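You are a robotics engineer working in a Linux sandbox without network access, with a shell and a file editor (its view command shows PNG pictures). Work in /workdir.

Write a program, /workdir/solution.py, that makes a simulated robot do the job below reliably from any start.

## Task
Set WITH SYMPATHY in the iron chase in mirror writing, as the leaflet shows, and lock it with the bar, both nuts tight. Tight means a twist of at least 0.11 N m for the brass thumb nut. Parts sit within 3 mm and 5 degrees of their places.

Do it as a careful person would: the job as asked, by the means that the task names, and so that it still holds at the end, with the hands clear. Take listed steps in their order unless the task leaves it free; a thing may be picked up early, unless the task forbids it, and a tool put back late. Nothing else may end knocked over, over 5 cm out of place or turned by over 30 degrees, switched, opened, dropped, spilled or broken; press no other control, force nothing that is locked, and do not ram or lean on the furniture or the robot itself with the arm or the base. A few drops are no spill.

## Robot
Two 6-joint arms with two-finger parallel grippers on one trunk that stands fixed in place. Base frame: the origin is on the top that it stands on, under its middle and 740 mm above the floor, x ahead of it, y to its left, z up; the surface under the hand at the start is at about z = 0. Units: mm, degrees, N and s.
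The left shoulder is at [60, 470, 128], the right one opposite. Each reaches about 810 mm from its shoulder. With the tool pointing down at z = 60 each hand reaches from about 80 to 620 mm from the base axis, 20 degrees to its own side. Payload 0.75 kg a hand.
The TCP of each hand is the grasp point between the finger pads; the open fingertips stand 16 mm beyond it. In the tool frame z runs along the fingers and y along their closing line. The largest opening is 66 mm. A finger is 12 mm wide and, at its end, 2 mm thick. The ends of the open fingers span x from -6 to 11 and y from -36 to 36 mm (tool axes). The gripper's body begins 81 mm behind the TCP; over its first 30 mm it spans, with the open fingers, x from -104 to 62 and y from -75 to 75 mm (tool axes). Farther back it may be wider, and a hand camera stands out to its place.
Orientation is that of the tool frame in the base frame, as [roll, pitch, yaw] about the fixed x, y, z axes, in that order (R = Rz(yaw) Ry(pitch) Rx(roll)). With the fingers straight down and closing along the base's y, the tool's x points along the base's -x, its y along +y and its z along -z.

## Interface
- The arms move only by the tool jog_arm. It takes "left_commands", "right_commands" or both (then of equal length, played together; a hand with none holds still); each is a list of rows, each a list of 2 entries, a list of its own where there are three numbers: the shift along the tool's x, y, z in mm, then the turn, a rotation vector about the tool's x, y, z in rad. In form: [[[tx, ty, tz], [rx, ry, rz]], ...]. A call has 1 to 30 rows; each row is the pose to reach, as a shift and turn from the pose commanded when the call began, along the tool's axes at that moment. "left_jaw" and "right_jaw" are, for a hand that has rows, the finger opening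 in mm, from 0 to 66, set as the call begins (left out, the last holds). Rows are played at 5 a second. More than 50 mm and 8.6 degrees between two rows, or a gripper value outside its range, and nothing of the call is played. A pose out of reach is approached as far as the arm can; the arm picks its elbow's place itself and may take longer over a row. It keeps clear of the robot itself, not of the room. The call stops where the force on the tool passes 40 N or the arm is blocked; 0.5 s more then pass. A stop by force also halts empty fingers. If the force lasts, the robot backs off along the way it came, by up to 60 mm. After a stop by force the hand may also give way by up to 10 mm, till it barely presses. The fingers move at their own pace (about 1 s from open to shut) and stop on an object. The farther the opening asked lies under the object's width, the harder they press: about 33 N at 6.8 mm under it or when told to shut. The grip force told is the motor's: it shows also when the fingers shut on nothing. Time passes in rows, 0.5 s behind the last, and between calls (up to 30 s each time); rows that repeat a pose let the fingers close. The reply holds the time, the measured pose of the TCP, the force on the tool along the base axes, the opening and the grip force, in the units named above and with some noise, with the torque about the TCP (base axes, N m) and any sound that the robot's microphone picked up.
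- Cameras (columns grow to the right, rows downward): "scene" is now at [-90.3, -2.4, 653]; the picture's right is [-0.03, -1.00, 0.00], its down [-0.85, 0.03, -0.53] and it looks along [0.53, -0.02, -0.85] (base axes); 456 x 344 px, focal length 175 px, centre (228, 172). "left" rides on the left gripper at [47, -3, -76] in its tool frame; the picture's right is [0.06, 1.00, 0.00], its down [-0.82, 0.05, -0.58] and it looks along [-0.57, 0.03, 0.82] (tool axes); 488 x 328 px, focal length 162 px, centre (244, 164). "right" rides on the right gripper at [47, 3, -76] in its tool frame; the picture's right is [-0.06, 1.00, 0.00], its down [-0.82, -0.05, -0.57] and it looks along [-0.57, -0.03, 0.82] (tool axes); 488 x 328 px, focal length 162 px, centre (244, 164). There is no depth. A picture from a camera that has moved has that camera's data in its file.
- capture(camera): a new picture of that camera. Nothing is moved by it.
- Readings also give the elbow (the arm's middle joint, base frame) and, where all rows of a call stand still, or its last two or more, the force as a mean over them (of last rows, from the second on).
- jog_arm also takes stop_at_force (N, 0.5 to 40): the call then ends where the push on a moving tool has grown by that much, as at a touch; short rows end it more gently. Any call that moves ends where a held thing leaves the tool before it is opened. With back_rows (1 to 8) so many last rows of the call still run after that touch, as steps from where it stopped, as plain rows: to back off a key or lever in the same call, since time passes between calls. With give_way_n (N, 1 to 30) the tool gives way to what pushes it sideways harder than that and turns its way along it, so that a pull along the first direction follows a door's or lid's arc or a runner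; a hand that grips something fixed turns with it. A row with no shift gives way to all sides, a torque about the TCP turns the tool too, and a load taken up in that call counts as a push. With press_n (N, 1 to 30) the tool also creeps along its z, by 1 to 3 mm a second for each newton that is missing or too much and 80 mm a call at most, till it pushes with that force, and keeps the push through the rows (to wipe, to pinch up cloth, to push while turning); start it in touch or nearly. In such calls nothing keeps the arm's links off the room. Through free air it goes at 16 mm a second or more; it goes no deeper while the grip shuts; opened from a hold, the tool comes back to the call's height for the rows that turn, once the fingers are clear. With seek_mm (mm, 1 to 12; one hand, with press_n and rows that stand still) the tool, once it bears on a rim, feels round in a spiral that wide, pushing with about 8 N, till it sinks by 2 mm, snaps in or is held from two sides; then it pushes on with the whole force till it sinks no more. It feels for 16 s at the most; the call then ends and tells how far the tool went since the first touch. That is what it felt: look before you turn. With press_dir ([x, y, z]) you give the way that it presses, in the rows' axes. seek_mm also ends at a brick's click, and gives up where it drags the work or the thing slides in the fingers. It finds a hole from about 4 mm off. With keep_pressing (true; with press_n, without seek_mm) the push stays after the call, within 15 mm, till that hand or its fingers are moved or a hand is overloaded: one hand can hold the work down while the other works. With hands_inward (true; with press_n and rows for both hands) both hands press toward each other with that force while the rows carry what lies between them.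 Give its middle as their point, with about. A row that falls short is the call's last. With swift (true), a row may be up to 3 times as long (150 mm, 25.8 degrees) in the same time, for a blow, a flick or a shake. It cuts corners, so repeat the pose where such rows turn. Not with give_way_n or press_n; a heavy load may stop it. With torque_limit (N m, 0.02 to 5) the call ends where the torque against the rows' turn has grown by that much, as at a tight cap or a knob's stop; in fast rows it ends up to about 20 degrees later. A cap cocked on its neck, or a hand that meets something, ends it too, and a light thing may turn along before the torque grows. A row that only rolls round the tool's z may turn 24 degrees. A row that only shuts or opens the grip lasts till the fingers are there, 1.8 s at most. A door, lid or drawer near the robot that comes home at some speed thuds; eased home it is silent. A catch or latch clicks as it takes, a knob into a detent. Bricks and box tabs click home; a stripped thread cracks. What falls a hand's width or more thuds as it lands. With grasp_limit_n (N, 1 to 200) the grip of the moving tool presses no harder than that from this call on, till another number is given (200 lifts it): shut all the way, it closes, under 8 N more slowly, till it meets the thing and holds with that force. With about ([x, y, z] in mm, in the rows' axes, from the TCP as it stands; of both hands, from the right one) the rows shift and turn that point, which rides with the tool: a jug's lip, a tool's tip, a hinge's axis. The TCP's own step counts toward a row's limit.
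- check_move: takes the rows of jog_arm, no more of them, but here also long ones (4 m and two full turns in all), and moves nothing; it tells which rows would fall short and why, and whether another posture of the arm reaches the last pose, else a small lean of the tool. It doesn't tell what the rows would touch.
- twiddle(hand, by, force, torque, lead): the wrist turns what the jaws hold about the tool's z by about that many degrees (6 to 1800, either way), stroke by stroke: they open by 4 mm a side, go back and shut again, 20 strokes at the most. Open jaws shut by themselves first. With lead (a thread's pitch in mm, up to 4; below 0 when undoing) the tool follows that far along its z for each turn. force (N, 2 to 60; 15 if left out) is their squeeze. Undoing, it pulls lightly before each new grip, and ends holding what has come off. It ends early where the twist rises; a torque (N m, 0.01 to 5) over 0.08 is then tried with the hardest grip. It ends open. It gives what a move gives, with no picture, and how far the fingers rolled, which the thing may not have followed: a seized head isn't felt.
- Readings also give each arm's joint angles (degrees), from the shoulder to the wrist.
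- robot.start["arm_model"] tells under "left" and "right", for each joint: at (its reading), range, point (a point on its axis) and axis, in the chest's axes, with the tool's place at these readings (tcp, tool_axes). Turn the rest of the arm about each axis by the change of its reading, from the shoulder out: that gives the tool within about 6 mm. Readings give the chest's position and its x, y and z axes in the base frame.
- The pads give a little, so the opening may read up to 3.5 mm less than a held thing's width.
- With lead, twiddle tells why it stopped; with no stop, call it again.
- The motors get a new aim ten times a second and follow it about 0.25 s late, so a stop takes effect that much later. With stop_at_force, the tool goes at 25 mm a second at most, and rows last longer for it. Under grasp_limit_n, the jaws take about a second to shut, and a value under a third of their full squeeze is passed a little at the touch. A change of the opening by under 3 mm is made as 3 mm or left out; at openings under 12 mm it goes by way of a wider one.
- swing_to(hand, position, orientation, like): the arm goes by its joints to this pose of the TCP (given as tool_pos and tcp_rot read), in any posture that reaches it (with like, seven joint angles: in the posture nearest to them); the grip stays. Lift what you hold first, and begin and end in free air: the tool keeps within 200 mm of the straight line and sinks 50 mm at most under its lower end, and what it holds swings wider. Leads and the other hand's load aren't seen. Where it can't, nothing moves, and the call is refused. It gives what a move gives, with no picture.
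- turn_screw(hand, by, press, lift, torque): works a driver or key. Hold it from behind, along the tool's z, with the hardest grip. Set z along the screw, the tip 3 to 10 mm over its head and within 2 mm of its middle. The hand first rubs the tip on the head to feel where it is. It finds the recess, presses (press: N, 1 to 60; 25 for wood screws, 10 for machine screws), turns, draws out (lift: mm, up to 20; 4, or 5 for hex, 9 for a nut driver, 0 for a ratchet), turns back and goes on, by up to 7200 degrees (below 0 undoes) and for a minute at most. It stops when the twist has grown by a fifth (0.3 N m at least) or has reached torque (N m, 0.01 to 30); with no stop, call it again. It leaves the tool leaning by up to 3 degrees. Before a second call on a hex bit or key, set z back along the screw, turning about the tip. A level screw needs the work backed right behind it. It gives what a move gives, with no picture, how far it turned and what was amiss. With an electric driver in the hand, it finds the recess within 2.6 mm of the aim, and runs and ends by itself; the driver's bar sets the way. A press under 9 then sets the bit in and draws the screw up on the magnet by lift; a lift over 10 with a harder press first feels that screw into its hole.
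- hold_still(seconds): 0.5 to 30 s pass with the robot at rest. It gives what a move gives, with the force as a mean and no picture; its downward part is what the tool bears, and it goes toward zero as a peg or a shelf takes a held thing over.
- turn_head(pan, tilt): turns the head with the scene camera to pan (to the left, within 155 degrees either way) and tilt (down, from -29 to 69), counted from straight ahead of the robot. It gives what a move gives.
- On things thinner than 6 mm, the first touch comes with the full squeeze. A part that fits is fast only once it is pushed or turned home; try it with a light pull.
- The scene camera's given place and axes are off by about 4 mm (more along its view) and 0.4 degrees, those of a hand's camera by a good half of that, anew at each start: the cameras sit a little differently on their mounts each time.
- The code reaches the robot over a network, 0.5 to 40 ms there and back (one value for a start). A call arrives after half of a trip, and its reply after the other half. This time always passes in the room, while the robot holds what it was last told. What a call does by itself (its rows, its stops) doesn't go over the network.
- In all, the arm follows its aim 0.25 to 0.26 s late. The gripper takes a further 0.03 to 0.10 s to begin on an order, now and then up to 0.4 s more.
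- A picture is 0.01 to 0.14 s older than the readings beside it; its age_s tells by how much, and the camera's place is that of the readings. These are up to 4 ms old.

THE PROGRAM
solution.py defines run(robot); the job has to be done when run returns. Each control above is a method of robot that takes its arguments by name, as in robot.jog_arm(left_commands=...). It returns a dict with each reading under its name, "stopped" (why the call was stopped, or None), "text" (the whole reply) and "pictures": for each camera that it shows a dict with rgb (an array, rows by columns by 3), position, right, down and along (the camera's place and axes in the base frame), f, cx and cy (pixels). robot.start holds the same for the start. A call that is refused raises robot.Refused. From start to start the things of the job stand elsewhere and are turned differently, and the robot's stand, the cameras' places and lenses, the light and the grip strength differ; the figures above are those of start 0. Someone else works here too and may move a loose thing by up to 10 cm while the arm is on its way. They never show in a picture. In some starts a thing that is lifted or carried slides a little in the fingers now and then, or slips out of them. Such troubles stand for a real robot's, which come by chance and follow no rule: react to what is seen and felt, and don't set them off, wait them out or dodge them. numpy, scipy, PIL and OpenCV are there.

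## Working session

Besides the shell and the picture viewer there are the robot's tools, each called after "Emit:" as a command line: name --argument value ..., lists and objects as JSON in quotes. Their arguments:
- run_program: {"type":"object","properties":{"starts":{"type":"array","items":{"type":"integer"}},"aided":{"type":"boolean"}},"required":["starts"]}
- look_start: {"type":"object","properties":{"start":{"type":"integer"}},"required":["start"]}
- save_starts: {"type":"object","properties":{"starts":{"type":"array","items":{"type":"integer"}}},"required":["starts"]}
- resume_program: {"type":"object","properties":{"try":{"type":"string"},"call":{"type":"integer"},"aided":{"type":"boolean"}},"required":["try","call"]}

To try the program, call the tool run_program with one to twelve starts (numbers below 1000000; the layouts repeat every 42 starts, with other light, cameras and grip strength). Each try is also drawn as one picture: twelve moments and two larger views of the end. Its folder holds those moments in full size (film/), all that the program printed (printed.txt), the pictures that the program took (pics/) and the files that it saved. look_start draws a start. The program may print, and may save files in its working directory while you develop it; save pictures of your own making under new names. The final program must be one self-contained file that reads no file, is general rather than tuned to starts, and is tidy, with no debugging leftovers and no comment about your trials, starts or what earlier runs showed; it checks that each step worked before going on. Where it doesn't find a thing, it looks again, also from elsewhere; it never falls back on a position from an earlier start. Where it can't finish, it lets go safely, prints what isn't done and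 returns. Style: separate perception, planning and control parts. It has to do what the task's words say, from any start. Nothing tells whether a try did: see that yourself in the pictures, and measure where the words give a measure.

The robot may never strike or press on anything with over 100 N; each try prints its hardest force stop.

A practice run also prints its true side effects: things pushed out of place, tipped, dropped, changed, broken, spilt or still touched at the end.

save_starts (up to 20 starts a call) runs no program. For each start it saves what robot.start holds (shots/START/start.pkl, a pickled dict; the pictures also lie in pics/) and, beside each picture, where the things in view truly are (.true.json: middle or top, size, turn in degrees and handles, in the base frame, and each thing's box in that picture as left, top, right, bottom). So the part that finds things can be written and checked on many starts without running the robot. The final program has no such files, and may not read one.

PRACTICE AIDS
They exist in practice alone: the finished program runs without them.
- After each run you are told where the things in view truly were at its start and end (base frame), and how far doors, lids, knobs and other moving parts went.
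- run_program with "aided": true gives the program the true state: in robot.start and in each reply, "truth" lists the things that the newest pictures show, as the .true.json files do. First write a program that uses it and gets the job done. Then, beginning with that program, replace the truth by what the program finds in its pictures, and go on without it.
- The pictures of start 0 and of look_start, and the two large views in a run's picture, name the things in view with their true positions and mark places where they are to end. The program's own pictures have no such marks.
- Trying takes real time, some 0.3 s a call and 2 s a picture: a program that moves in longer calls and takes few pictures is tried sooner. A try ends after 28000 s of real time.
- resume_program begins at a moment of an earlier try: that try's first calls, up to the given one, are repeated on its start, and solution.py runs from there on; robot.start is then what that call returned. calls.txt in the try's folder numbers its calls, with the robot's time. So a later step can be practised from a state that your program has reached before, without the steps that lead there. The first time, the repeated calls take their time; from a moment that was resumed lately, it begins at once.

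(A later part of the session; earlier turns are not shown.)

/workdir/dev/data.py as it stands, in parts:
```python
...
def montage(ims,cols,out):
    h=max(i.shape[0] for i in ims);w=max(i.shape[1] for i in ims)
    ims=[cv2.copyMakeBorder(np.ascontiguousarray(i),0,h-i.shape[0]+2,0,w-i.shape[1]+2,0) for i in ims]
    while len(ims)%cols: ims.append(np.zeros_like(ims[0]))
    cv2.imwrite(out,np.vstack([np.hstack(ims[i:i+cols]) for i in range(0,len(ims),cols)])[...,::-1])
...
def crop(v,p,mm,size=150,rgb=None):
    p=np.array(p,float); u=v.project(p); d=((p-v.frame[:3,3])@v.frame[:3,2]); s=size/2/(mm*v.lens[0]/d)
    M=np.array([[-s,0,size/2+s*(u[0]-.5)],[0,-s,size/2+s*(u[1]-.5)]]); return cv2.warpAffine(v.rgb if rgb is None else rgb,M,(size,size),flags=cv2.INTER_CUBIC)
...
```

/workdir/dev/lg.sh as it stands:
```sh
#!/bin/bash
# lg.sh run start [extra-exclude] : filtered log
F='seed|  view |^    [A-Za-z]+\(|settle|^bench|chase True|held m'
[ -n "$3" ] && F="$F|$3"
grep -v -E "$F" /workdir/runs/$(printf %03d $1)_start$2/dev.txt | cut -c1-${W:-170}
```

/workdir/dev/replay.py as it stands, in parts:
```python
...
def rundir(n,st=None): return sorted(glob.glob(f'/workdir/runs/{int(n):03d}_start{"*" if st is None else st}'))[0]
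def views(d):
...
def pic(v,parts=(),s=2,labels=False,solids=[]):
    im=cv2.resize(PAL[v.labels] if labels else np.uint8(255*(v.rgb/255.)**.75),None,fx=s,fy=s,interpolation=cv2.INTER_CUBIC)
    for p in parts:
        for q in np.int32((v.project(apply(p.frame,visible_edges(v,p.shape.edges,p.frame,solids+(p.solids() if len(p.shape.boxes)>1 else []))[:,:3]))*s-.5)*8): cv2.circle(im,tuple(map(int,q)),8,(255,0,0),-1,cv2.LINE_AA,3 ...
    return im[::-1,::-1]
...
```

Emit:
run_program --starts '[100,101,102,103,104,105,106,107,108,110,111,112]' --aided true

```text
start 100: the program ran to its end; ended at 1247 s after 1587 calls; force stops 0; side effects: none; picture: runs/028_start100/film.png
truly, at the start (base frame, mm): iron chase middle [297.0, 35.0, 26.0], turned -90.0 degrees; butterfly block middle [261.0, -382.0, 17.0], turned 3.0 degrees; letter w block middle [245.0, 324.0, 23.0], turned -91.0 degrees; letter i block middle [464.0, -63.0, 23.0], turned -135.0 degrees; letter t block middle [423.0, 280.0, 23.0], turned 82.0 degrees; letter h block middle [175.0, -311.0, 12.0], turned 104.0 degrees; butterfly block middle [298.0, 424.0, 23.0], turned -122.0 degrees; letter s block middle [202.0, 273.0, 23.0], turned -162.0 degrees; letter y block middle [368.0, -391.0, 11.0], turned -64.0 degrees; letter m block middle [317.0, 190.0, 23.0], turned -123.0 degrees; letter p block middle [157.0, 6.0, 12.0], turned 144.0 degrees; letter a block middle [211.0, 401.0, 23.0], turned -105.0 degrees; letter t block middle [315.0, -300.0, 23.0], turned 139.0 degrees; letter h block middle [327.0, 281.0, 23.0], turned -118.0 degrees; letter y block middle [214.0, -223.0, 23.0], turned 3.0 degrees; spacing strip middle [363.0, 351.0, 18.0], turned 179.0 degrees
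truly, at the end (base frame, mm): iron chase middle [298.0, 35.0, 26.0], turned -90.0 degrees; butterfly block middle [335.0, 99.0, 29.0], turned -90.0 degrees; letter w block middle [335.0, 8.0, 29.0], turned -90.0 degrees; letter t block middle [335.0, 44.0, 29.0], turned -90.0 degrees; letter h block middle [291.0, 89.0, 29.0], turned -90.0 degrees; butterfly block middle [335.0, -29.0, 29.0], turned -90.0 degrees; letter s block middle [291.0, -42.0, 29.0], turned -90.0 degrees; letter y block middle [291.0, 110.0, 29.0], turned -90.0 degrees; letter m block middle [291.0, 2.0, 29.0], turned -90.0 degrees; letter p block middle [291.0, 25.0, 29.0], turned -90.0 degrees; letter a block middle [291.0, 47.0, 29.0], turned -90.0 degrees; letter t block middle [291.0, 68.0, 29.0], turned -90.0 degrees; letter h block middle [335.0, 64.0, 29.0], turned -90.0 degrees; letter y block middle [291.0, -22.0, 29.0], turned -90.0 degrees; spacing strip middle [313.0, 34.0, 24.0], turned 90.0 degrees; spacing strip middle [269.0, 35.0, 24.0], turned -90.0 degrees

start 101: the program ran to its end; ended at 153 s after 156 calls; force stops 0; side effects: none; picture: runs/028_start101/film.png
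truly, at the start (base frame, mm): iron chase middle [297.0, 235.0, 26.0], turned -90.0 degrees; butterfly block middle [165.0, 96.0, 12.0], turned 150.0 degrees; letter w block middle [212.0, 543.0, 23.0], turned 91.0 degrees; letter i block middle [293.0, 81.0, 23.0], turned -68.0 degrees; letter t block middle [352.0, 429.0, 23.0], turned 131.0 degrees; letter h block middle [247.0, 19.0, 23.0], turned -89.0 degrees; butterfly block middle [274.0, 618.0, 23.0], turned 101.0 degrees; letter s block middle [399.0, 377.0, 23.0], turned 174.0 degrees; letter y block middle [341.0, -130.0, 23.0], turned -113.0 degrees; letter m block middle [301.0, 489.0, 23.0], turned 144.0 degrees; letter p block middle [279.0, -108.0, 23.0], turned 25.0 degrees; letter a block middle [172.0, 626.0, 12.0], turned -147.0 degrees; letter t block middle [319.0, -23.0, 23.0], turned -61.0 degrees; letter h block middle [330.0, 373.0, 23.0], turned -96.0 degrees; letter y block middle [165.0, -71.0, 12.0], turned 161.0 degrees; spacing strip middle [400.0, 590.0, 18.0], turned 61.0 degrees
truly, at the end (base frame, mm): iron chase middle [297.0, 235.0, 26.0], turned -90.0 degrees; butterfly block middle [165.0, 96.0, 12.0], turned 150.0 degrees; letter w block middle [333.0, 210.0, 29.0], turned -82.0 degrees; letter i block middle [334.0, 231.0, 29.0], turned -83.0 degrees; letter t block middle [352.0, 429.0, 23.0], turned 131.0 degrees; letter h block middle [247.0, 19.0, 23.0], turned -89.0 degrees; butterfly block middle [335.0, 171.0, 29.0], turned -90.0 degrees; letter s block middle [399.0, 377.0, 23.0], turned 174.0 degrees; letter y block middle [341.0, -130.0, 23.0], turned -113.0 degrees; letter m block middle [301.0, 489.0, 23.0], turned 144.0 degrees; letter p block middle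 [279.0, -108.0, 23.0], turned 25.0 degrees; letter a block middle [172.0, 626.0, 12.0], turned -147.0 degrees; letter t block middle [319.0, -23.0, 23.0], turned -61.0 degrees; letter h block middle [330.0, 373.0, 23.0], turned -96.0 degrees; letter y block middle [165.0, -71.0, 12.0], turned 161.0 degrees; spacing strip middle [400.0, 590.0, 18.0], turned 61.0 degrees
Not done: the I could not be set

start 102: the program ran to its end; ended at 855 s after 1182 calls; force stops 0; side effects: none; picture: runs/028_start102/film.png
truly, at the start (base frame, mm): iron chase middle [298.0, 235.0, 26.0], turned -90.0 degrees; butterfly block middle [177.0, -15.0, 12.0], turned 101.0 degrees; letter w block middle [202.0, 536.0, 23.0], turned 121.0 degrees; letter i block middle [468.0, 34.0, 23.0], turned -61.0 degrees; letter t block middle [423.0, 374.0, 23.0], turned 131.0 degrees; letter h block middle [162.0, 79.0, 12.0], turned -82.0 degrees; butterfly block middle [254.0, 596.0, 23.0], turned 127.0 degrees; letter s block middle [426.0, 494.0, 23.0], turned 81.0 degrees; letter y block middle [382.0, -157.0, 23.0], turned 91.0 degrees; letter m block middle [360.0, 473.0, 23.0], turned -40.0 degrees; letter p block middle [171.0, 151.0, 12.0], turned -30.0 degrees; letter a block middle [188.0, 592.0, 18.0], turned 124.0 degrees; letter t block middle [389.0, -27.0, 23.0], turned 116.0 degrees; letter h block middle [348.0, 379.0, 23.0], turned -155.0 degrees; letter y block middle [203.0, -157.0, 23.0], turned 82.0 degrees; spacing strip middle [438.0, 593.0, 18.0], turned -148.0 degrees
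truly, at the end (base frame, mm): iron chase middle [298.0, 235.0, 26.0], turned -90.0 degrees; butterfly block middle [177.0, -15.0, 12.0], turned 101.0 degrees; letter w block middle [335.0, 208.0, 29.0], turned -90.0 degrees; letter i block middle [335.0, 231.0, 29.0], turned 91.0 degrees; letter t block middle [423.0, 374.0, 23.0], turned 131.0 degrees; letter h block middle [162.0, 79.0, 12.0], turned -82.0 degrees; butterfly block middle [335.0, 171.0, 29.0], turned -90.0 degrees; letter s block middle [426.0, 494.0, 23.0], turned 81.0 degrees; letter y block middle [382.0, -157.0, 23.0], turned 91.0 degrees; letter m block middle [360.0, 473.0, 23.0], turned -40.0 degrees; letter p block middle [171.0, 151.0, 12.0], turned -30.0 degrees; letter a block middle [188.0, 592.0, 18.0], turned 124.0 degrees; letter t block middle [389.0, -27.0, 23.0], turned 116.0 degrees; letter h block middle [348.0, 379.0, 23.0], turned -155.0 degrees; letter y block middle [203.0, -157.0, 23.0], turned 82.0 degrees; spacing strip middle [438.0, 593.0, 18.0], turned -148.0 degrees
Not done: the I could not be set

start 103: the program ran to its end; ended at 939 s after 1363 calls; force stops 0; side effects: none; picture: runs/028_start103/film.png
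truly, at the start (base frame, mm): iron chase middle [297.0, 235.0, 26.0], turned -90.0 degrees; butterfly block middle [254.0, -64.0, 23.0], turned 103.0 degrees; letter w block middle [189.0, 498.0, 19.0], turned -48.0 degrees; letter i block middle [441.0, 193.0, 23.0], turned -96.0 degrees; letter t block middle [429.0, 501.0, 23.0], turned 140.0 degrees; letter h block middle [170.0, -133.0, 12.0], turned 150.0 degrees; butterfly block middle [148.0, 610.0, 12.0], turned 54.0 degrees; letter s block middle [180.0, 290.0, 9.0], turned 177.0 degrees; letter y block middle [429.0, -114.0, 23.0], turned -49.0 degrees; letter m block middle [398.0, 352.0, 23.0], turned -1.0 degrees; letter p block middle [164.0, 103.0, 12.0], turned -107.0 degrees; letter a block middle [283.0, 605.0, 23.0], turned 71.0 degrees; letter t block middle [320.0, -3.0, 23.0], turned -126.0 degrees; letter h block middle [269.0, 434.0, 23.0], turned -176.0 degrees; letter y block middle [230.0, -178.0, 18.0], turned 139.0 degrees; spacing strip middle [433.0, 600.0, 18.0], turned 11.0 degrees
truly, at the end (base frame, mm): iron chase middle [298.0, 235.0, 26.0], turned -90.0 degrees; butterfly block middle [335.0, 171.0, 29.0], turned -90.0 degrees; letter w block middle [335.0, 208.0, 29.0], turned -90.0 degrees; letter i block middle [335.0, 228.0, 29.0], turned -90.0 degrees; letter t block middle [335.0, 244.0, 29.0], turned -90.0 degrees; letter h block middle [291.0, 288.0, 29.0], turned -90.0 degrees; butterfly block middle [335.0, 297.0, 29.0], turned -90.0 degrees; letter s block middle [291.0, 158.0, 29.0], turned -90.0 degrees; letter y block middle [291.0, 177.0, 29.0], turned -90.0 degrees; letter m block middle [291.0, 201.0, 29.0], turned -90.0 degrees; letter p block middle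 [291.0, 225.0, 29.0], turned -90.0 degrees; letter a block middle [291.0, 246.0, 29.0], turned -90.0 degrees; letter t block middle [291.0, 267.0, 29.0], turned -90.0 degrees; letter h block middle [335.0, 264.0, 29.0], turned -90.0 degrees; letter y block middle [291.0, 309.0, 29.0], turned -90.0 degrees; spacing strip middle [313.0, 234.0, 24.0], turned -90.0 degrees
Not done: the bar could not be set

start 104: the program ran to its end; ended at 619 s after 742 calls; force stops 0; side effects: none; picture: runs/028_start104/film.png
truly, at the start (base frame, mm): iron chase middle [298.0, 35.0, 26.0], turned -90.0 degrees; butterfly block middle [178.0, -113.0, 17.0], turned -45.0 degrees; letter w block middle [166.0, 325.0, 15.0], turned -18.0 degrees; letter i block middle [448.0, -99.0, 23.0], turned -37.0 degrees; letter t block middle [321.0, 178.0, 23.0], turned 4.0 degrees; letter h block middle [165.0, -208.0, 12.0], turned 61.0 degrees; butterfly block middle [278.0, 386.0, 23.0], turned -171.0 degrees; letter s block middle [317.0, 306.0, 23.0], turned 43.0 degrees; letter y block middle [319.0, -347.0, 23.0], turned -81.0 degrees; letter m block middle [370.0, 237.0, 23.0], turned 16.0 degrees; letter p block middle [161.0, 26.0, 12.0], turned 154.0 degrees; letter a block middle [183.0, 455.0, 12.0], turned 8.0 degrees; letter t block middle [416.0, -235.0, 23.0], turned -123.0 degrees; letter h block middle [215.0, 193.0, 23.0], turned -54.0 degrees; letter y block middle [226.0, -341.0, 23.0], turned -153.0 degrees; spacing strip middle [473.0, 296.0, 18.0], turned 8.0 degrees
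truly, at the end (base frame, mm): iron chase middle [298.0, 35.0, 26.0], turned -90.0 degrees; butterfly block middle [335.0, -29.0, 29.0], turned -90.0 degrees; letter w block middle [335.0, 8.0, 29.0], turned -90.0 degrees; letter i block middle [335.0, 28.0, 29.0], turned 90.0 degrees; letter t block middle [335.0, 44.0, 29.0], turned -90.0 degrees; letter h block middle [291.0, 89.0, 29.0], turned -91.0 degrees; butterfly block middle [335.0, 97.0, 29.0], turned -90.0 degrees; letter s block middle [291.0, -42.0, 29.0], turned -90.0 degrees; letter y block middle [291.0, -23.0, 29.0], turned -90.0 degrees; letter m block middle [291.0, 1.0, 29.0], turned -90.0 degrees; letter p block middle [291.0, 25.0, 29.0], turned -91.0 degrees; letter a block middle [291.0, 47.0, 29.0], turned -91.0 degrees; letter t block middle [290.0, 68.0, 29.0], turned -91.0 degrees; letter h block middle [335.0, 64.0, 29.0], turned -90.0 degrees; letter y block middle [291.0, 110.0, 29.0], turned -91.0 degrees; spacing strip middle [313.0, 34.0, 24.0], turned -90.0 degrees
Not done: the strip could not be set

start 105: the program ran to its end; ended at 215 s after 681 calls; force stops 0; side effects: none; picture: runs/028_start105/film.png
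truly, at the start (base frame, mm): iron chase middle [298.0, 135.0, 26.0], turned -90.0 degrees; butterfly block middle [173.0, 140.0, 12.0], turned -92.0 degrees; letter w block middle [202.0, 425.0, 23.0], turned -108.0 degrees; letter i block middle [464.0, 199.0, 23.0], turned -51.0 degrees; letter t block middle [171.0, 248.0, 15.0], turned 89.0 degrees; letter h block middle [156.0, -254.0, 12.0], turned 69.0 degrees; butterfly block middle [242.0, 501.0, 23.0], turned -123.0 degrees; letter s block middle [289.0, 305.0, 23.0], turned 3.0 degrees; letter y block middle [463.0, -95.0, 23.0], turned 16.0 degrees; letter m block middle [290.0, 404.0, 23.0], turned 6.0 degrees; letter p block middle [224.0, -251.0, 23.0], turned 86.0 degrees; letter a block middle [181.0, 521.0, 16.0], turned 78.0 degrees; letter t block middle [438.0, -163.0, 23.0], turned -65.0 degrees; letter h block middle [245.0, 357.0, 23.0], turned -82.0 degrees; letter y block middle [182.0, -155.0, 12.0], turned -27.0 degrees; spacing strip middle [452.0, 476.0, 18.0], turned 165.0 degrees
truly, at the end (base frame, mm): iron chase middle [298.0, 135.0, 26.0], turned -90.0 degrees; butterfly block middle [335.0, 71.0, 29.0], turned -90.0 degrees; letter w block middle [335.0, 108.0, 29.0], turned -90.0 degrees; letter i block middle [335.0, 145.0, 23.0], turned 74.0 degrees; letter t block middle [171.0, 248.0, 15.0], turned 89.0 degrees; letter h block middle [156.0, -254.0, 12.0], turned 69.0 degrees; butterfly block middle [242.0, 501.0, 23.0], turned -122.0 degrees; letter s block middle [289.0, 305.0, 23.0], turned 3.0 degrees; letter y block middle [463.0, -95.0, 23.0], turned 16.0 degrees; letter m block middle [290.0, 404.0, 23.0], turned 6.0 degrees; letter p block middle [224.0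, -251.0, 23.0], turned 86.0 degrees; letter a block middle [181.0, 521.0, 16.0], turned 78.0 degrees; letter t block middle [438.0, -163.0, 23.0], turned -65.0 degrees; letter h block middle [245.0, 357.0, 23.0], turned -82.0 degrees; letter y block middle [182.0, -155.0, 12.0], turned -27.0 degrees; spacing strip middle [452.0, 476.0, 18.0], turned 165.0 degrees
Not done: the I could not be set

start 106: the program ran to its end; ended at 865 s after 777 calls; force stops 0; side effects: none; picture: runs/028_start106/film.png
truly, at the start (base frame, mm): iron chase middle [297.0, 235.0, 26.0], turned -90.0 degrees; butterfly block middle [206.0, -29.0, 23.0], turned 137.0 degrees; letter w block middle [318.0, 651.0, 17.0], turned 0.0 degrees; letter i block middle [285.0, 76.0, 23.0], turned 15.0 degrees; letter t block middle [337.0, 430.0, 23.0], turned 169.0 degrees; letter h block middle [176.0, 169.0, 12.0], turned 168.0 degrees; butterfly block middle [184.0, 659.0, 12.0], turned -116.0 degrees; letter s block middle [380.0, 438.0, 23.0], turned 168.0 degrees; letter y block middle [427.0, -9.0, 23.0], turned -51.0 degrees; letter m block middle [313.0, 504.0, 23.0], turned -109.0 degrees; letter p block middle [218.0, 69.0, 23.0], turned 37.0 degrees; letter a block middle [228.0, 604.0, 23.0], turned -1.0 degrees; letter t block middle [436.0, -75.0, 23.0], turned -147.0 degrees; letter h block middle [214.0, 430.0, 23.0], turned -43.0 degrees; letter y block middle [156.0, 43.0, 12.0], turned -82.0 degrees; spacing strip middle [432.0, 517.0, 18.0], turned -25.0 degrees
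truly, at the end (base frame, mm): iron chase middle [298.0, 235.0, 26.0], turned -90.0 degrees; butterfly block middle [335.0, 298.0, 29.0], turned -90.0 degrees; letter w block middle [335.0, 207.0, 29.0], turned -90.0 degrees; letter i block middle [335.0, 228.0, 29.0], turned -90.0 degrees; letter t block middle [335.0, 243.0, 29.0], turned -90.0 degrees; letter h block middle [335.0, 264.0, 29.0], turned -90.0 degrees; butterfly block middle [335.0, 170.0, 29.0], turned -90.0 degrees; letter s block middle [291.0, 157.0, 29.0], turned -90.0 degrees; letter y block middle [291.0, 177.0, 29.0], turned -90.0 degrees; letter m block middle [291.0, 201.0, 29.0], turned -90.0 degrees; letter p block middle [291.0, 224.0, 29.0], turned -90.0 degrees; letter a block middle [291.0, 246.0, 29.0], turned -90.0 degrees; letter t block middle [291.0, 267.0, 29.0], turned -90.0 degrees; letter h block middle [291.0, 287.0, 29.0], turned -90.0 degrees; letter y block middle [291.0, 310.0, 29.0], turned -90.0 degrees; spacing strip middle [313.0, 234.0, 24.0], turned -90.0 degrees

start 107: the program crashed; ended at 668 s after 1010 calls; force stops 0; side effects: sort h is still touched; picture: runs/028_start107/film.png
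truly, at the start (base frame, mm): iron chase middle [298.0, 35.0, 26.0], turned -90.0 degrees; butterfly block middle [214.0, -201.0, 23.0], turned -86.0 degrees; letter w block middle [344.0, 456.0, 16.0], turned -110.0 degrees; letter i block middle [450.0, 43.0, 23.0], turned 3.0 degrees; letter t block middle [271.0, 185.0, 23.0], turned 177.0 degrees; letter h block middle [170.0, -150.0, 11.0], turned -77.0 degrees; butterfly block middle [307.0, 366.0, 23.0], turned -138.0 degrees; letter s block middle [220.0, 286.0, 23.0], turned -4.0 degrees; letter y block middle [332.0, -332.0, 23.0], turned 104.0 degrees; letter m block middle [351.0, 233.0, 23.0], turned 4.0 degrees; letter p block middle [145.0, -298.0, 12.0], turned 52.0 degrees; letter a block middle [147.0, 356.0, 12.0], turned 162.0 degrees; letter t block middle [466.0, -208.0, 23.0], turned -34.0 degrees; letter h block middle [372.0, 167.0, 23.0], turned 86.0 degrees; letter y block middle [201.0, -347.0, 23.0], turned 149.0 degrees; spacing strip middle [440.0, 400.0, 18.0], turned -128.0 degrees
truly, at the end (base frame, mm): iron chase middle [298.0, 35.0, 26.0], turned -90.0 degrees; butterfly block middle [335.0, -29.0, 29.0], turned -90.0 degrees; letter w block middle [335.0, 8.0, 29.0], turned -90.0 degrees; letter i block middle [335.0, 28.0, 29.0], turned -90.0 degrees; letter t block middle [335.0, 44.0, 29.0], turned -90.0 degrees; letter h block middle [249.0, 184.0, 24.0], turned -117.0 degrees; butterfly block middle [335.0, 98.0, 29.0], turned -90.0 degrees; letter s block middle [291.0, -42.0, 29.0], turned -90.0 degrees; letter y block middle [291.0, -23.0, 29.0], turned -90.0 degrees; letter m block middle [291.0, 1.0, 29.0], turned -90.0 degrees; letter p block middle [291.0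, 25.0, 29.0], turned -90.0 degrees; letter a block middle [291.0, 46.0, 29.0], turned -90.0 degrees; letter h block middle [335.0, 64.0, 29.0], turned -90.0 degrees; spacing strip middle [313.0, 34.0, 24.0], turned 90.0 degrees; spacing strip middle [320.0, -221.0, 18.0], turned -49.0 degrees; lock bar middle [412.0, 35.0, 19.0], turned -90.0 degrees
Not done: the H could not be set
Traceback (most recent call last):
  File "solution.py", line 2152, in run
    scout.park(arm)
    ~~~~~~~~~~^^^^^
  File "solution.py", line 1599, in park
    self._go(arm, arm.calibration.shoulder @ pose(tool_down(0), (250, 0, 90)))
    ~~~~~~~~^^^^^^^^^^^^^^^^^^^^^^^^^^^^^^^^^^^^^^^^^^^^^^^^^^^^^^^^^^^^^^^^^^
  File "solution.py", line 1593, in _go
    raise Trouble(f'no free way for the {arm.name} arm')
<run_path>.Trouble: no free way for the right arm

start 108: the program ran to its end; ended at 756 s after 1480 calls; force stops 0; side effects: none; picture: runs/028_start108/film.png
truly, at the start (base frame, mm): iron chase middle [297.0, 135.0, 26.0], turned -90.0 degrees; butterfly block middle [168.0, 80.0, 12.0], turned 107.0 degrees; letter w block middle [319.0, 463.0, 23.0], turned 160.0 degrees; letter i block middle [388.0, -4.0, 23.0], turned 123.0 degrees; letter t block middle [320.0, 365.0, 23.0], turned 26.0 degrees; letter h block middle [277.0, -251.0, 23.0], turned -90.0 degrees; butterfly block middle [204.0, 562.0, 12.0], turned 109.0 degrees; letter s block middle [213.0, 286.0, 23.0], turned -44.0 degrees; letter y block middle [365.0, -282.0, 17.0], turned 164.0 degrees; letter m block middle [226.0, 339.0, 23.0], turned -177.0 degrees; letter p block middle [172.0, -39.0, 12.0], turned 62.0 degrees; letter a block middle [261.0, 519.0, 23.0], turned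 -66.0 degrees; letter t block middle [349.0, -196.0, 23.0], turned -100.0 degrees; letter h block middle [436.0, 313.0, 23.0], turned 96.0 degrees; letter y block middle [179.0, -217.0, 12.0], turned 53.0 degrees; spacing strip middle [423.0, 444.0, 18.0], turned -137.0 degrees
truly, at the end (base frame, mm): iron chase middle [298.0, 135.0, 26.0], turned -90.0 degrees; butterfly block middle [335.0, 71.0, 29.0], turned -90.0 degrees; letter w block middle [335.0, 107.0, 29.0], turned -90.0 degrees; letter i block middle [335.0, 128.0, 29.0], turned 90.0 degrees; letter t block middle [335.0, 144.0, 29.0], turned -90.0 degrees; letter h block middle [277.0, -251.0, 23.0], turned -90.0 degrees; butterfly block middle [335.0, 197.0, 29.0], turned -90.0 degrees; letter s block middle [291.0, 57.0, 29.0], turned -90.0 degrees; letter y block middle [290.0, 77.0, 29.0], turned -90.0 degrees; letter m block middle [291.0, 101.0, 29.0], turned -90.0 degrees; letter p block middle [291.0, 124.0, 29.0], turned -90.0 degrees; letter a block middle [291.0, 146.0, 29.0], turned -90.0 degrees; letter t block middle [247.0, -14.0, 23.0], turned 60.0 degrees; letter h block middle [335.0, 164.0, 29.0], turned -90.0 degrees; letter y block middle [179.0, -217.0, 12.0], turned 53.0 degrees; spacing strip middle [313.0, 134.0, 24.0], turned 90.0 degrees
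Not done: the T could not be set

start 110: the program ran to its end; ended at 971 s after 1251 calls; force stops 0; side effects: none; picture: runs/028_start110/film.png
truly, at the start (base frame, mm): iron chase middle [298.0, 235.0, 26.0], turned -90.0 degrees; butterfly block middle [186.0, 137.0, 19.0], turned -124.0 degrees; letter w block middle [271.0, 521.0, 23.0], turned 139.0 degrees; letter i block middle [431.0, 37.0, 23.0], turned 124.0 degrees; letter t block middle [314.0, 468.0, 23.0], turned 159.0 degrees; letter h block middle [151.0, -32.0, 12.0], turned 28.0 degrees; butterfly block middle [286.0, 662.0, 12.0], turned 76.0 degrees; letter s block middle [377.0, 408.0, 23.0], turned 61.0 degrees; letter y block middle [406.0, -153.0, 23.0], turned 137.0 degrees; letter m block middle [213.0, 491.0, 23.0], turned -109.0 degrees; letter p block middle [164.0, -119.0, 12.0], turned -29.0 degrees; letter a block middle [178.0, 591.0, 12.0], turned 139.0 degrees; letter t block middle [301.0, -38.0, 23.0], turned 25.0 degrees; letter h block middle [434.0, 427.0, 23.0], turned -53.0 degrees; letter y block middle [279.0, -134.0, 23.0], turned 63.0 degrees; spacing strip middle [421.0, 605.0, 18.0], turned -40.0 degrees
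truly, at the end (base frame, mm): iron chase middle [298.0, 235.0, 26.0], turned -90.0 degrees; butterfly block middle [335.0, 298.0, 29.0], turned -90.0 degrees; letter w block middle [335.0, 208.0, 29.0], turned -90.0 degrees; letter i block middle [335.0, 228.0, 29.0], turned -90.0 degrees; letter t block middle [335.0, 244.0, 29.0], turned -90.0 degrees; letter h block middle [291.0, 288.0, 29.0], turned -90.0 degrees; butterfly block middle [335.0, 171.0, 29.0], turned -90.0 degrees; letter s block middle [291.0, 158.0, 29.0], turned -90.0 degrees; letter y block middle [291.0, 309.0, 29.0], turned -90.0 degrees; letter m block middle [291.0, 201.0, 29.0], turned -90.0 degrees; letter p block middle [291.0, 225.0, 29.0], turned -90.0 degrees; letter a block middle [291.0, 246.0, 29.0], turned -90.0 degrees; letter t block middle [291.0, 267.0, 29.0], turned -90.0 degrees; letter h block middle [335.0, 264.0, 29.0], turned -90.0 degrees; letter y block middle [291.0, 177.0, 29.0], turned -90.0 degrees; spacing strip middle [313.0, 234.0, 24.0], turned -90.0 degrees

start 111: the program ran to its end; ended at 646 s after 1372 calls; force stops 0; side effects: none; picture: runs/028_start111/film.png
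truly, at the start (base frame, mm): iron chase middle [298.0, 35.0, 26.0], turned -90.0 degrees; butterfly block middle [182.0, -129.0, 18.0], turned -170.0 degrees; letter w block middle [283.0, 324.0, 23.0], turned 111.0 degrees; letter i block middle [459.0, -86.0, 23.0], turned -147.0 degrees; letter t block middle [438.0, 306.0, 23.0], turned -123.0 degrees; letter h block middle [149.0, -324.0, 12.0], turned 177.0 degrees; butterfly block middle [169.0, 378.0, 12.0], turned -87.0 degrees; letter s block middle [375.0, 175.0, 23.0], turned -102.0 degrees; letter y block middle [299.0, -317.0, 23.0], turned -51.0 degrees; letter m block middle [295.0, 245.0, 23.0], turned -105.0 degrees; letter p block middle [188.0, -393.0, 10.0], turned 121.0 degrees; letter a block middle [268.0, 448.0, 18.0], turned 50.0 degrees; letter t block middle [458.0, -218.0, 23.0], turned 5.0 degrees; letter h block middle [216.0, 274.0, 23.0], turned 1.0 degrees; letter y block middle [148.0, -199.0, 12.0], turned 104.0 degrees; spacing strip middle [385.0, 325.0, 18.0], turned -90.0 degrees
truly, at the end (base frame, mm): iron chase middle [298.0, 35.0, 26.0], turned -90.0 degrees; butterfly block middle [335.0, -29.0, 29.0], turned -90.0 degrees; letter w block middle [335.0, 8.0, 29.0], turned -90.0 degrees; letter i block middle [335.0, 28.0, 29.0], turned -90.0 degrees; letter t block middle [335.0, 44.0, 29.0], turned -90.0 degrees; letter h block middle [290.0, 90.0, 29.0], turned -90.0 degrees; butterfly block middle [335.0, 98.0, 29.0], turned -90.0 degrees; letter s block middle [291.0, -42.0, 29.0], turned -90.0 degrees; letter y block middle [291.0, -23.0, 29.0], turned -90.0 degrees; letter m block middle [291.0, 1.0, 29.0], turned -90.0 degrees; letter p block middle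 [291.0, 25.0, 29.0], turned -90.0 degrees; letter a block middle [291.0, 46.0, 29.0], turned -90.0 degrees; letter t block middle [291.0, 68.0, 29.0], turned -90.0 degrees; letter h block middle [335.0, 64.0, 29.0], turned -90.0 degrees; letter y block middle [148.0, -199.0, 12.0], turned 104.0 degrees; spacing strip middle [313.0, 34.0, 24.0], turned -90.0 degrees
Not done: the H could not be set

start 112: the program ran to its end; ended at 1085 s after 1384 calls; force stops 0; side effects: none; picture: runs/028_start112/film.png
truly, at the start (base frame, mm): iron chase middle [297.0, 135.0, 26.0], turned -90.0 degrees; butterfly block middle [215.0, -226.0, 23.0], turned 1.0 degrees; letter w block middle [245.0, 424.0, 23.0], turned -91.0 degrees; letter i block middle [292.0, -46.0, 23.0], turned 72.0 degrees; letter t block middle [355.0, 365.0, 23.0], turned -167.0 degrees; letter h block middle [230.0, -91.0, 23.0], turned -89.0 degrees; butterfly block middle [265.0, 550.0, 17.0], turned -177.0 degrees; letter s block middle [263.0, 317.0, 23.0], turned 110.0 degrees; letter y block middle [434.0, -182.0, 23.0], turned 124.0 degrees; letter m block middle [433.0, 295.0, 23.0], turned -161.0 degrees; letter p block middle [154.0, 101.0, 12.0], turned 113.0 degrees; letter a block middle [197.0, 546.0, 12.0], turned 107.0 degrees; letter t block middle [315.0, -87.0, 23.0], turned -89.0 degrees; letter h block middle [255.0, 379.0, 23.0], turned 6.0 degrees; letter y block middle [147.0, 41.0, 12.0], turned -144.0 degrees; spacing strip middle [392.0, 459.0, 18.0], turned -163.0 degrees
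truly, at the end (base frame, mm): iron chase middle [298.0, 135.0, 26.0], turned -90.0 degrees; butterfly block middle [335.0, 198.0, 29.0], turned -90.0 degrees; letter w block middle [335.0, 107.0, 29.0], turned -90.0 degrees; letter t block middle [335.0, 143.0, 29.0], turned -90.0 degrees; letter h block middle [291.0, 188.0, 29.0], turned -90.0 degrees; butterfly block middle [335.0, 71.0, 29.0], turned -90.0 degrees; letter s block middle [291.0, 57.0, 29.0], turned -90.0 degrees; letter y block middle [291.0, 209.0, 29.0], turned -90.0 degrees; letter m block middle [291.0, 101.0, 29.0], turned -90.0 degrees; letter p block middle [291.0, 125.0, 29.0], turned -90.0 degrees; letter a block middle [291.0, 146.0, 29.0], turned -90.0 degrees; letter t block middle [291.0, 167.0, 29.0], turned -90.0 degrees; letter h block middle [335.0, 164.0, 29.0], turned -90.0 degrees; letter y block middle [291.0, 77.0, 29.0], turned -90.0 degrees; spacing strip middle [313.0, 134.0, 24.0], turned 90.0 degrees; spacing strip middle [269.0, 134.0, 24.0], turned -90.0 degrees
```

```bash
cd /workdir; for s in 100 101 102 103 104 105 106 107 108 110 111 112; do echo "== $s: $(grep -c '^move' runs/028_start$s/dev.txt) moves; $(grep -E '^HOME' runs/028_start$s/dev.txt | tail -1 | awk '{print $2,$3,$(NF-2),$NF}')"; awk '/^move/{m=$2" "substr($3,1,index($3,"(")-1)} /^TROUBLE/{print m": "substr($0,9,60)} /^search/{print m": search"}' runs/028_start$s/dev.txt | uniq -c | cut -c4-; done
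```

```text
== 100: 32 moves; 18 nut 1244.2 50
   3 5 butterfly: the butterfly met something on its way
== 101: 3 moves; 1 W 126.9 16
  15 2 I: no way was found to grip a part
== 102: 4 moves; 1 W 148.8 15
   1 2 I: search
== 103: 30 moves; 15 strip 934.5 44
   1 0 butterfly: the chase is not where it was
   1 5 butterfly: the butterfly met something on its way
  16 15 strip: no way was found to grip a part
== 104: 18 moves; 14 Y 580.8 30
   1 15 strip: the strip does not lie flat in the chase
  14 15 strip: no way was found to grip a part
== 105: 6 moves; 1 W 163.5 24
   2 1 W: the left arm was stopped: out of reach
   1 2 I: search
  15 2 I: no way was found to grip a part
== 106: 21 moves; 18 nut 862.6 28
== 107: 27 moves; 12 T 504.3 25
   1 13 H: the right arm was stopped: out of reach
   7 13 H: no free way for the right arm
== 108: 29 moves; 11 A 413.5 25
== 110: 24 moves; 18 nut 968.8 39
   1 3 T: search
   1 3 T: the T was not where it had been seen
== 111: 19 moves; 12 T 582.7 29
  15 13 H: no way was found to grip a part
== 112: 32 moves; 18 nut 1081.2 44
   2 11 A: the left arm was stopped: out of reach
   1 11 A: the left arm was stopped: stopped in row 4 (left hand): the 
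   1 11 A: search
   1 11 A: the A was not where it had been seen
```

```bash
cd /workdir; W=130 dev/lg.sh 28 101 'no way|  pick|  read' | tail -32 | sed 's/ F \[/ [/'
```

```text
move 0 butterfly(-65.8,383.3,22.5) y101 t0 m0.91 g285 v7F left cost 0.1 open 44 tilt 0 direct
    at t 81.4 [ 0.4  0.3  0.8  0.2 -0.1 -0.1] [1.1, 1.0, 2.1] o 43.9 0.1
    shut t 83.7 [ 0.4  0.3  0.8  0.3 -0.1 -0.1] [0.1, 0.2, -0.3] o 28.9 27.2
    bring[-4.   4.   1.5] t 93.4 [-0.9 -0.1  0.2 -0.  -0.2 -0.1] [1.0, -0.9, 2.3] o 28.9 27.1
    bring[1.5 3.  1.5] t 94.6 [-1.4 -0.4 -0.1 -0.2 -0.1 -0.2] [-3.2, 3.4, -0.6] o 28.9 27.4
    bring[ 1.2 -2.2  1.5] t 95.7 [-0.9  3.  -0.7  0.3  0.1 -0. ] [-4.2, 5.4, 0.9] o 28.9 26.5
    rest butterfly(-5.0,-63.5,28.8) y-90 t0 m0.93 g56 v1F [-0.24  0.47 -0.   -0.   -0.   -0.2 ]
HOME 0 butterfly [-0.2   0.41 -0.   -0.   -0.   -0.19] t 100.2 cpu 16
move 1 W(-127.8,308.3,22.5) y91 t0 m0.82 g299 v7F left cost 1.0 open 44 tilt 10 direct
    at t 106.7 [ 0.8  0.6  0.8  0.1 -0.1 -0.2] [0.1, 0.0, 1.8] o 43.9 0.1
    shut t 110.5 [ 0.5  0.3  0.9 -0.1 -0.1 -0.2] [1.2, 1.0, 0.1] o 28.9 26.6
    bring[-4.   4.4  1.5] t 120.0 [ 0.3 -0.3  0.4 -0.2 -0.   0.1] [0.9, 0.1, 0.8] o 28.9 26.8
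    bring[1.5 3.4 1.5] t 121.2 [-1.7 -0.1 -0.6  0.3  0.1 -0.2] [-3.4, 2.0, 0.2] o 28.9 26.9
    bring[ 1.2 -2.2  1.5] t 122.3 [-1.   2.9 -0.6  0.6  0.5  0.2] [-5.8, 6.8, 2.1] o 28.9 27.1
    rest W(-5.1,-26.8,28.8) y-90 t0 m0.80 g42 v1F [-0.27  0.35 -0.    0.    0.    0.33]
HOME 1 W [-0.26  0.32 -0.    0.    0.    0.32] t 126.9 cpu 16
move 2 I(-47.0,-153.8,22.5) y-68 t0 m0.83 g133 v7F left cost 0.0 open 44 tilt 0 direct
    at t 131.5 [ 0.5  0.2  0.8 -0.3 -0.2 -0.1] [0.7, -0.5, 1.3] o 43.9 0.0
    shut t 133.8 [ 0.4  0.3  0.2 -0.2 -0.1 -0.1] [0.1, -0.3, -1.1] o 28.9 26.9
    bring[-4.   4.3  1.5] t 141.1 [ 0.4 -0.4  1.2  0.1 -0.   0. ] [0.0, 0.2, 1.2] o 28.9 27.1
    bring[1.5 3.3 1.5] t 142.3 [-1.3  0.2  0.4 -0.2  0.1 -0.1] [-4.5, 3.0, 0.4] o 28.9 26.8
    bring[ 1.2 -2.2  1.5] t 143.5 [-0.8  3.3 -1.   0.4  0.5  0.2] [-5.4, 6.9, 1.5] o 28.9 26.7
    rest I(-5.0,-8.7,28.5) y-84 t6 m0.64 g17 v1 [-0.23 -1.99 -0.28 -6.06 -0.97  5.96]
```

```bash
cd /workdir; W=130 dev/lg.sh 28 102 'no way|  pick|  read' | sed -n '/^move 2/,$p' | head -36 | sed 's/ F \[/ [/'
```

```text
move 2 I(127.7,-200.8,22.5) y119 t0 m0.74 g120 v7F left cost 4.4 open 39 tilt 30 direct
    at t 157.2 [ 0.5  1.2 -0.4  0.  -0.1 -0.1] [-4.0, 3.7, -0.3] o 39.9 0.0
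    shut t 161.0 [ 0.1  0.1  0.5 -0.3 -0.1 -0.3] [-0.1, -1.0, 0.1] o 29.0 27.8
    bring[-4.   4.3  1.5] t 171.3 [ 1.4 -1.3  1.3 -0.3 -0.4 -0. ] [0.2, -0.4, 2.3] o 29.0 27.8
    bring[1.5 3.3 1.5] t 172.4 [-1.1  0.1  0.1  0.2 -0.1  0. ] [-4.8, 3.8, 1.3] o 29.0 28.1
    bring[ 1.2 -2.2  1.5] t 173.5 [-0.3  4.5 -0.1  0.7  0.6  0.3] [-5.2, 8.3, 0.9] o 29.0 27.9
    rest I(-5.0,-6.5,28.8) y-90 t0 m0.39 g1 v1F? [-0.39  0.14 -0.   -0.   -0.   -0.11]
study I(-5.0,-6.5,28.8) y-90 t0 m0.39 g1 v1F?
   -> S(-4.8,-6.7,28.8) y91 t0 m0.36 g-14 v4F? butterfly(-4.6,-20.1,26.3) y-90 t178 m0.50 g24 v4?
search I [-4.59 -6.68 28.8 ]
```

```bash
cd /workdir; cat dev/replay.py; grep -n "rest I\|    read" runs/028_start102/dev.txt | head; grep -h "rest I" runs/028_start*/dev.txt | cut -c1-120
```

```text
import sys,glob; sys.path.insert(0,'/workdir/dev')
from data import *
import sol
class End(Exception): pass
class Replay:
    class Refused(Exception): pass
    def __init__(s,d,stop=None):
        s.L=[e for e in load(d) if not e[0].startswith('note')]; s.start=s.L[0][2]; s.i=1; s.stop=stop
    def note(s,*a,**k): pass
    def __getattr__(s,name):
        def f(**k):
            if name=='check_move' and (s.i>=len(s.L) or not s.L[s.i][0].endswith('check_move')): return {'text':'ok'}
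            while name!='check_move' and s.i<len(s.L) and s.L[s.i][0].endswith('check_move'): s.i+=1
            if s.i>=len(s.L) or (s.stop and s.i>=s.stop): raise End()
            n,_,r=s.L[s.i]; s.i+=1
            if n=='refused:'+name: raise s.Refused(r)
            if n!=name: raise End(f'diverged at {s.i}: {n} vs {name}')
            return r
        return f
def rundir(n,st=None): return sorted(glob.glob(f'/workdir/runs/{int(n):03d}_start{"*" if st is None else st}'))[0]
def views(d):
    L=load(d); V=[]; i=0
    for n,k,r in L:
        if not n.startswith('note'): i+=1
        if isinstance(r,dict) and 'clock' in r: clock=r['clock']
        if n=='capture': last=r['pictures'].get(k['camera'])
        if n=='note:view':
            v=View(last['rgb'],k['frame'],k['lens']); v.__dict__.update({a:b for a,b in k.items() if a not in('frame','lens')}); v.call=i-1; v.clock=clock; V.append(v)
    cast={h:np.median([c for c in (v.colour_cast() for v in V if v.hand==h) if c is not None] or [np.ones(3)],0) for h in ('left','right')}
    for v in V: v.classify(cast[v.hand],v.mount,v.opening)
    return V
def pic(v,parts=(),s=2,labels=False,solids=[]):
    im=cv2.resize(PAL[v.labels] if labels else np.uint8(255*(v.rgb/255.)**.75),None,fx=s,fy=s,interpolation=cv2.INTER_CUBIC)
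    for p in parts:
        for q in np.int32((v.project(apply(p.frame,visible_edges(v,p.shape.edges,p.frame,solids+(p.solids() if len(p.shape.boxes)>1 else []))[:,:3]))*s-.5)*8): cv2.circle(im,tuple(map(int,q)),8,(255,0,0),-1,cv2.LINE_AA,3)
    return im[::-1,::-1]
if __name__=='__main__':
    # replay.py run start t0 t1 [out] : pictures between two clock times
    V=[v for v in views(rundir(sys.argv[1],sys.argv[2])) if float(sys.argv[3])<=v.clock<=float(sys.argv[4])]
    print([(v.clock,v.kind,v.call) for v in V]); s=float(sys.argv[5]) if len(sys.argv)>5 else 1
    montage([pic(v,s=s) for v in V[:6]],2 if s>1 or len(V)<5 else 3,'/workdir/tmp/o.png')
74:    read True butterfly(-85.7,361.4,22.5) y128 t0 m0.79 g255 v7F
95:    read True W(-68.5,299.6,22.5) y90 t0 m0.87 g101 v2F
108:    read True I(127.7,-200.8,22.5) y119 t0 m0.76 g151 v8F
119:    rest I(-5.0,-6.5,28.8) y-90 t0 m0.39 g1 v1F? [-0.39  0.14 -0.   -0.   -0.   -0.11]
    rest I(-6.5,-6.1,28.8) y-88 t0 m0.69 g17 v1F [-1.64  0.54 -0.   -0.    0.    1.61]
    rest I(-5.0,-8.7,28.5) y-84 t6 m0.64 g17 v1 [-0.23 -1.99 -0.28 -6.06 -0.97  5.96]
    rest I(-5.0,-6.5,28.8) y-90 t0 m0.39 g1 v1F? [-0.39  0.14 -0.   -0.   -0.   -0.11]
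    rest I(-5.5,-5.4,28.8) y92 t0 m0.80 g28 v1F [-0.57  0.96 -0.   -0.   -0.    2.19]
    rest I(-5.9,-4.8,28.8) y-87 t0 m0.78 g23 v1F [-1.7   1.63 -0.    0.   -0.    2.82]
    rest I(-5.4,-5.5,27.5) y-91 t5 m0.49 g6 v1? [-0.38  1.21 -1.31 -2.29  4.   -0.61]
    rest I(-4.9,-5.9,28.8) y91 t0 m0.70 g21 v1F [-0.19  1.03 -0.   -0.    0.    0.76]
    rest I(-5.5,-6.2,28.8) y-90 t0 m0.83 g21 v1F [-0.56  0.54 -0.   -0.   -0.   -0.18]
    rest I(-5.2,-5.9,28.8) y-88 t0 m0.63 g17 v1F [-0.31  1.   -0.    0.    0.    2.19]
    rest I(-5.2,-6.3,28.8) y90 t0 m0.67 g16 v1F [-0.54  0.1  -0.   -0.   -0.    0.1 ]
    rest I(-4.9,-6.0,28.8) y-90 t0 m0.77 g22 v1F [-0.75  0.31 -0.    0.   -0.    0.21]
    rest I(-5.3,-4.8,28.8) y-90 t0 m0.82 g24 v1F [-0.95  1.77 -0.   -0.   -0.   -0.37]
```

```bash
cd /workdir; cat > dev/crop.py <<'EOF'
# crop.py run start t0 t1 [size] : central crops of pictures between two clock times, several runs separated by '/'
import sys; sys.path.insert(0,'/workdir/dev')
from replay import *
ims=[]
for a in ' '.join(sys.argv[1:]).split('/'):
    a=a.split()
    V=[v for v in views(rundir(a[0],a[1])) if float(a[2])<=v.clock<=float(a[3])]
    print([(v.clock,v.kind,v.call) for v in V])
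    for v in V:
        im=pic(v,s=3); ims.append(im[3*70:3*250,3*124:3*364])
montage(ims[:6],2 if len(ims)<5 else 3,'/workdir/tmp/o.png')
EOF
python3 dev/crop.py 28 101 144 152 / 28 102 174 181 / 28 105 170 215
```

```text
[(148.0, 'rest', 155)]
[(178.0, 'rest', 203), (180.4, 'rest', 206)]
[(179.8, 'held', 645), (189.9, 'rest', 654), (191.8, 'rest', 659), (193.2, 'rest', 662), (196.7, 'rest', 665), (198.8, 'rest', 667), (200.2, 'rest', 669), (202.4, 'rest', 671), (204.5, 'rest', 675), (207.9, 'rest', 678), (209.3, 'rest', 680)]
```

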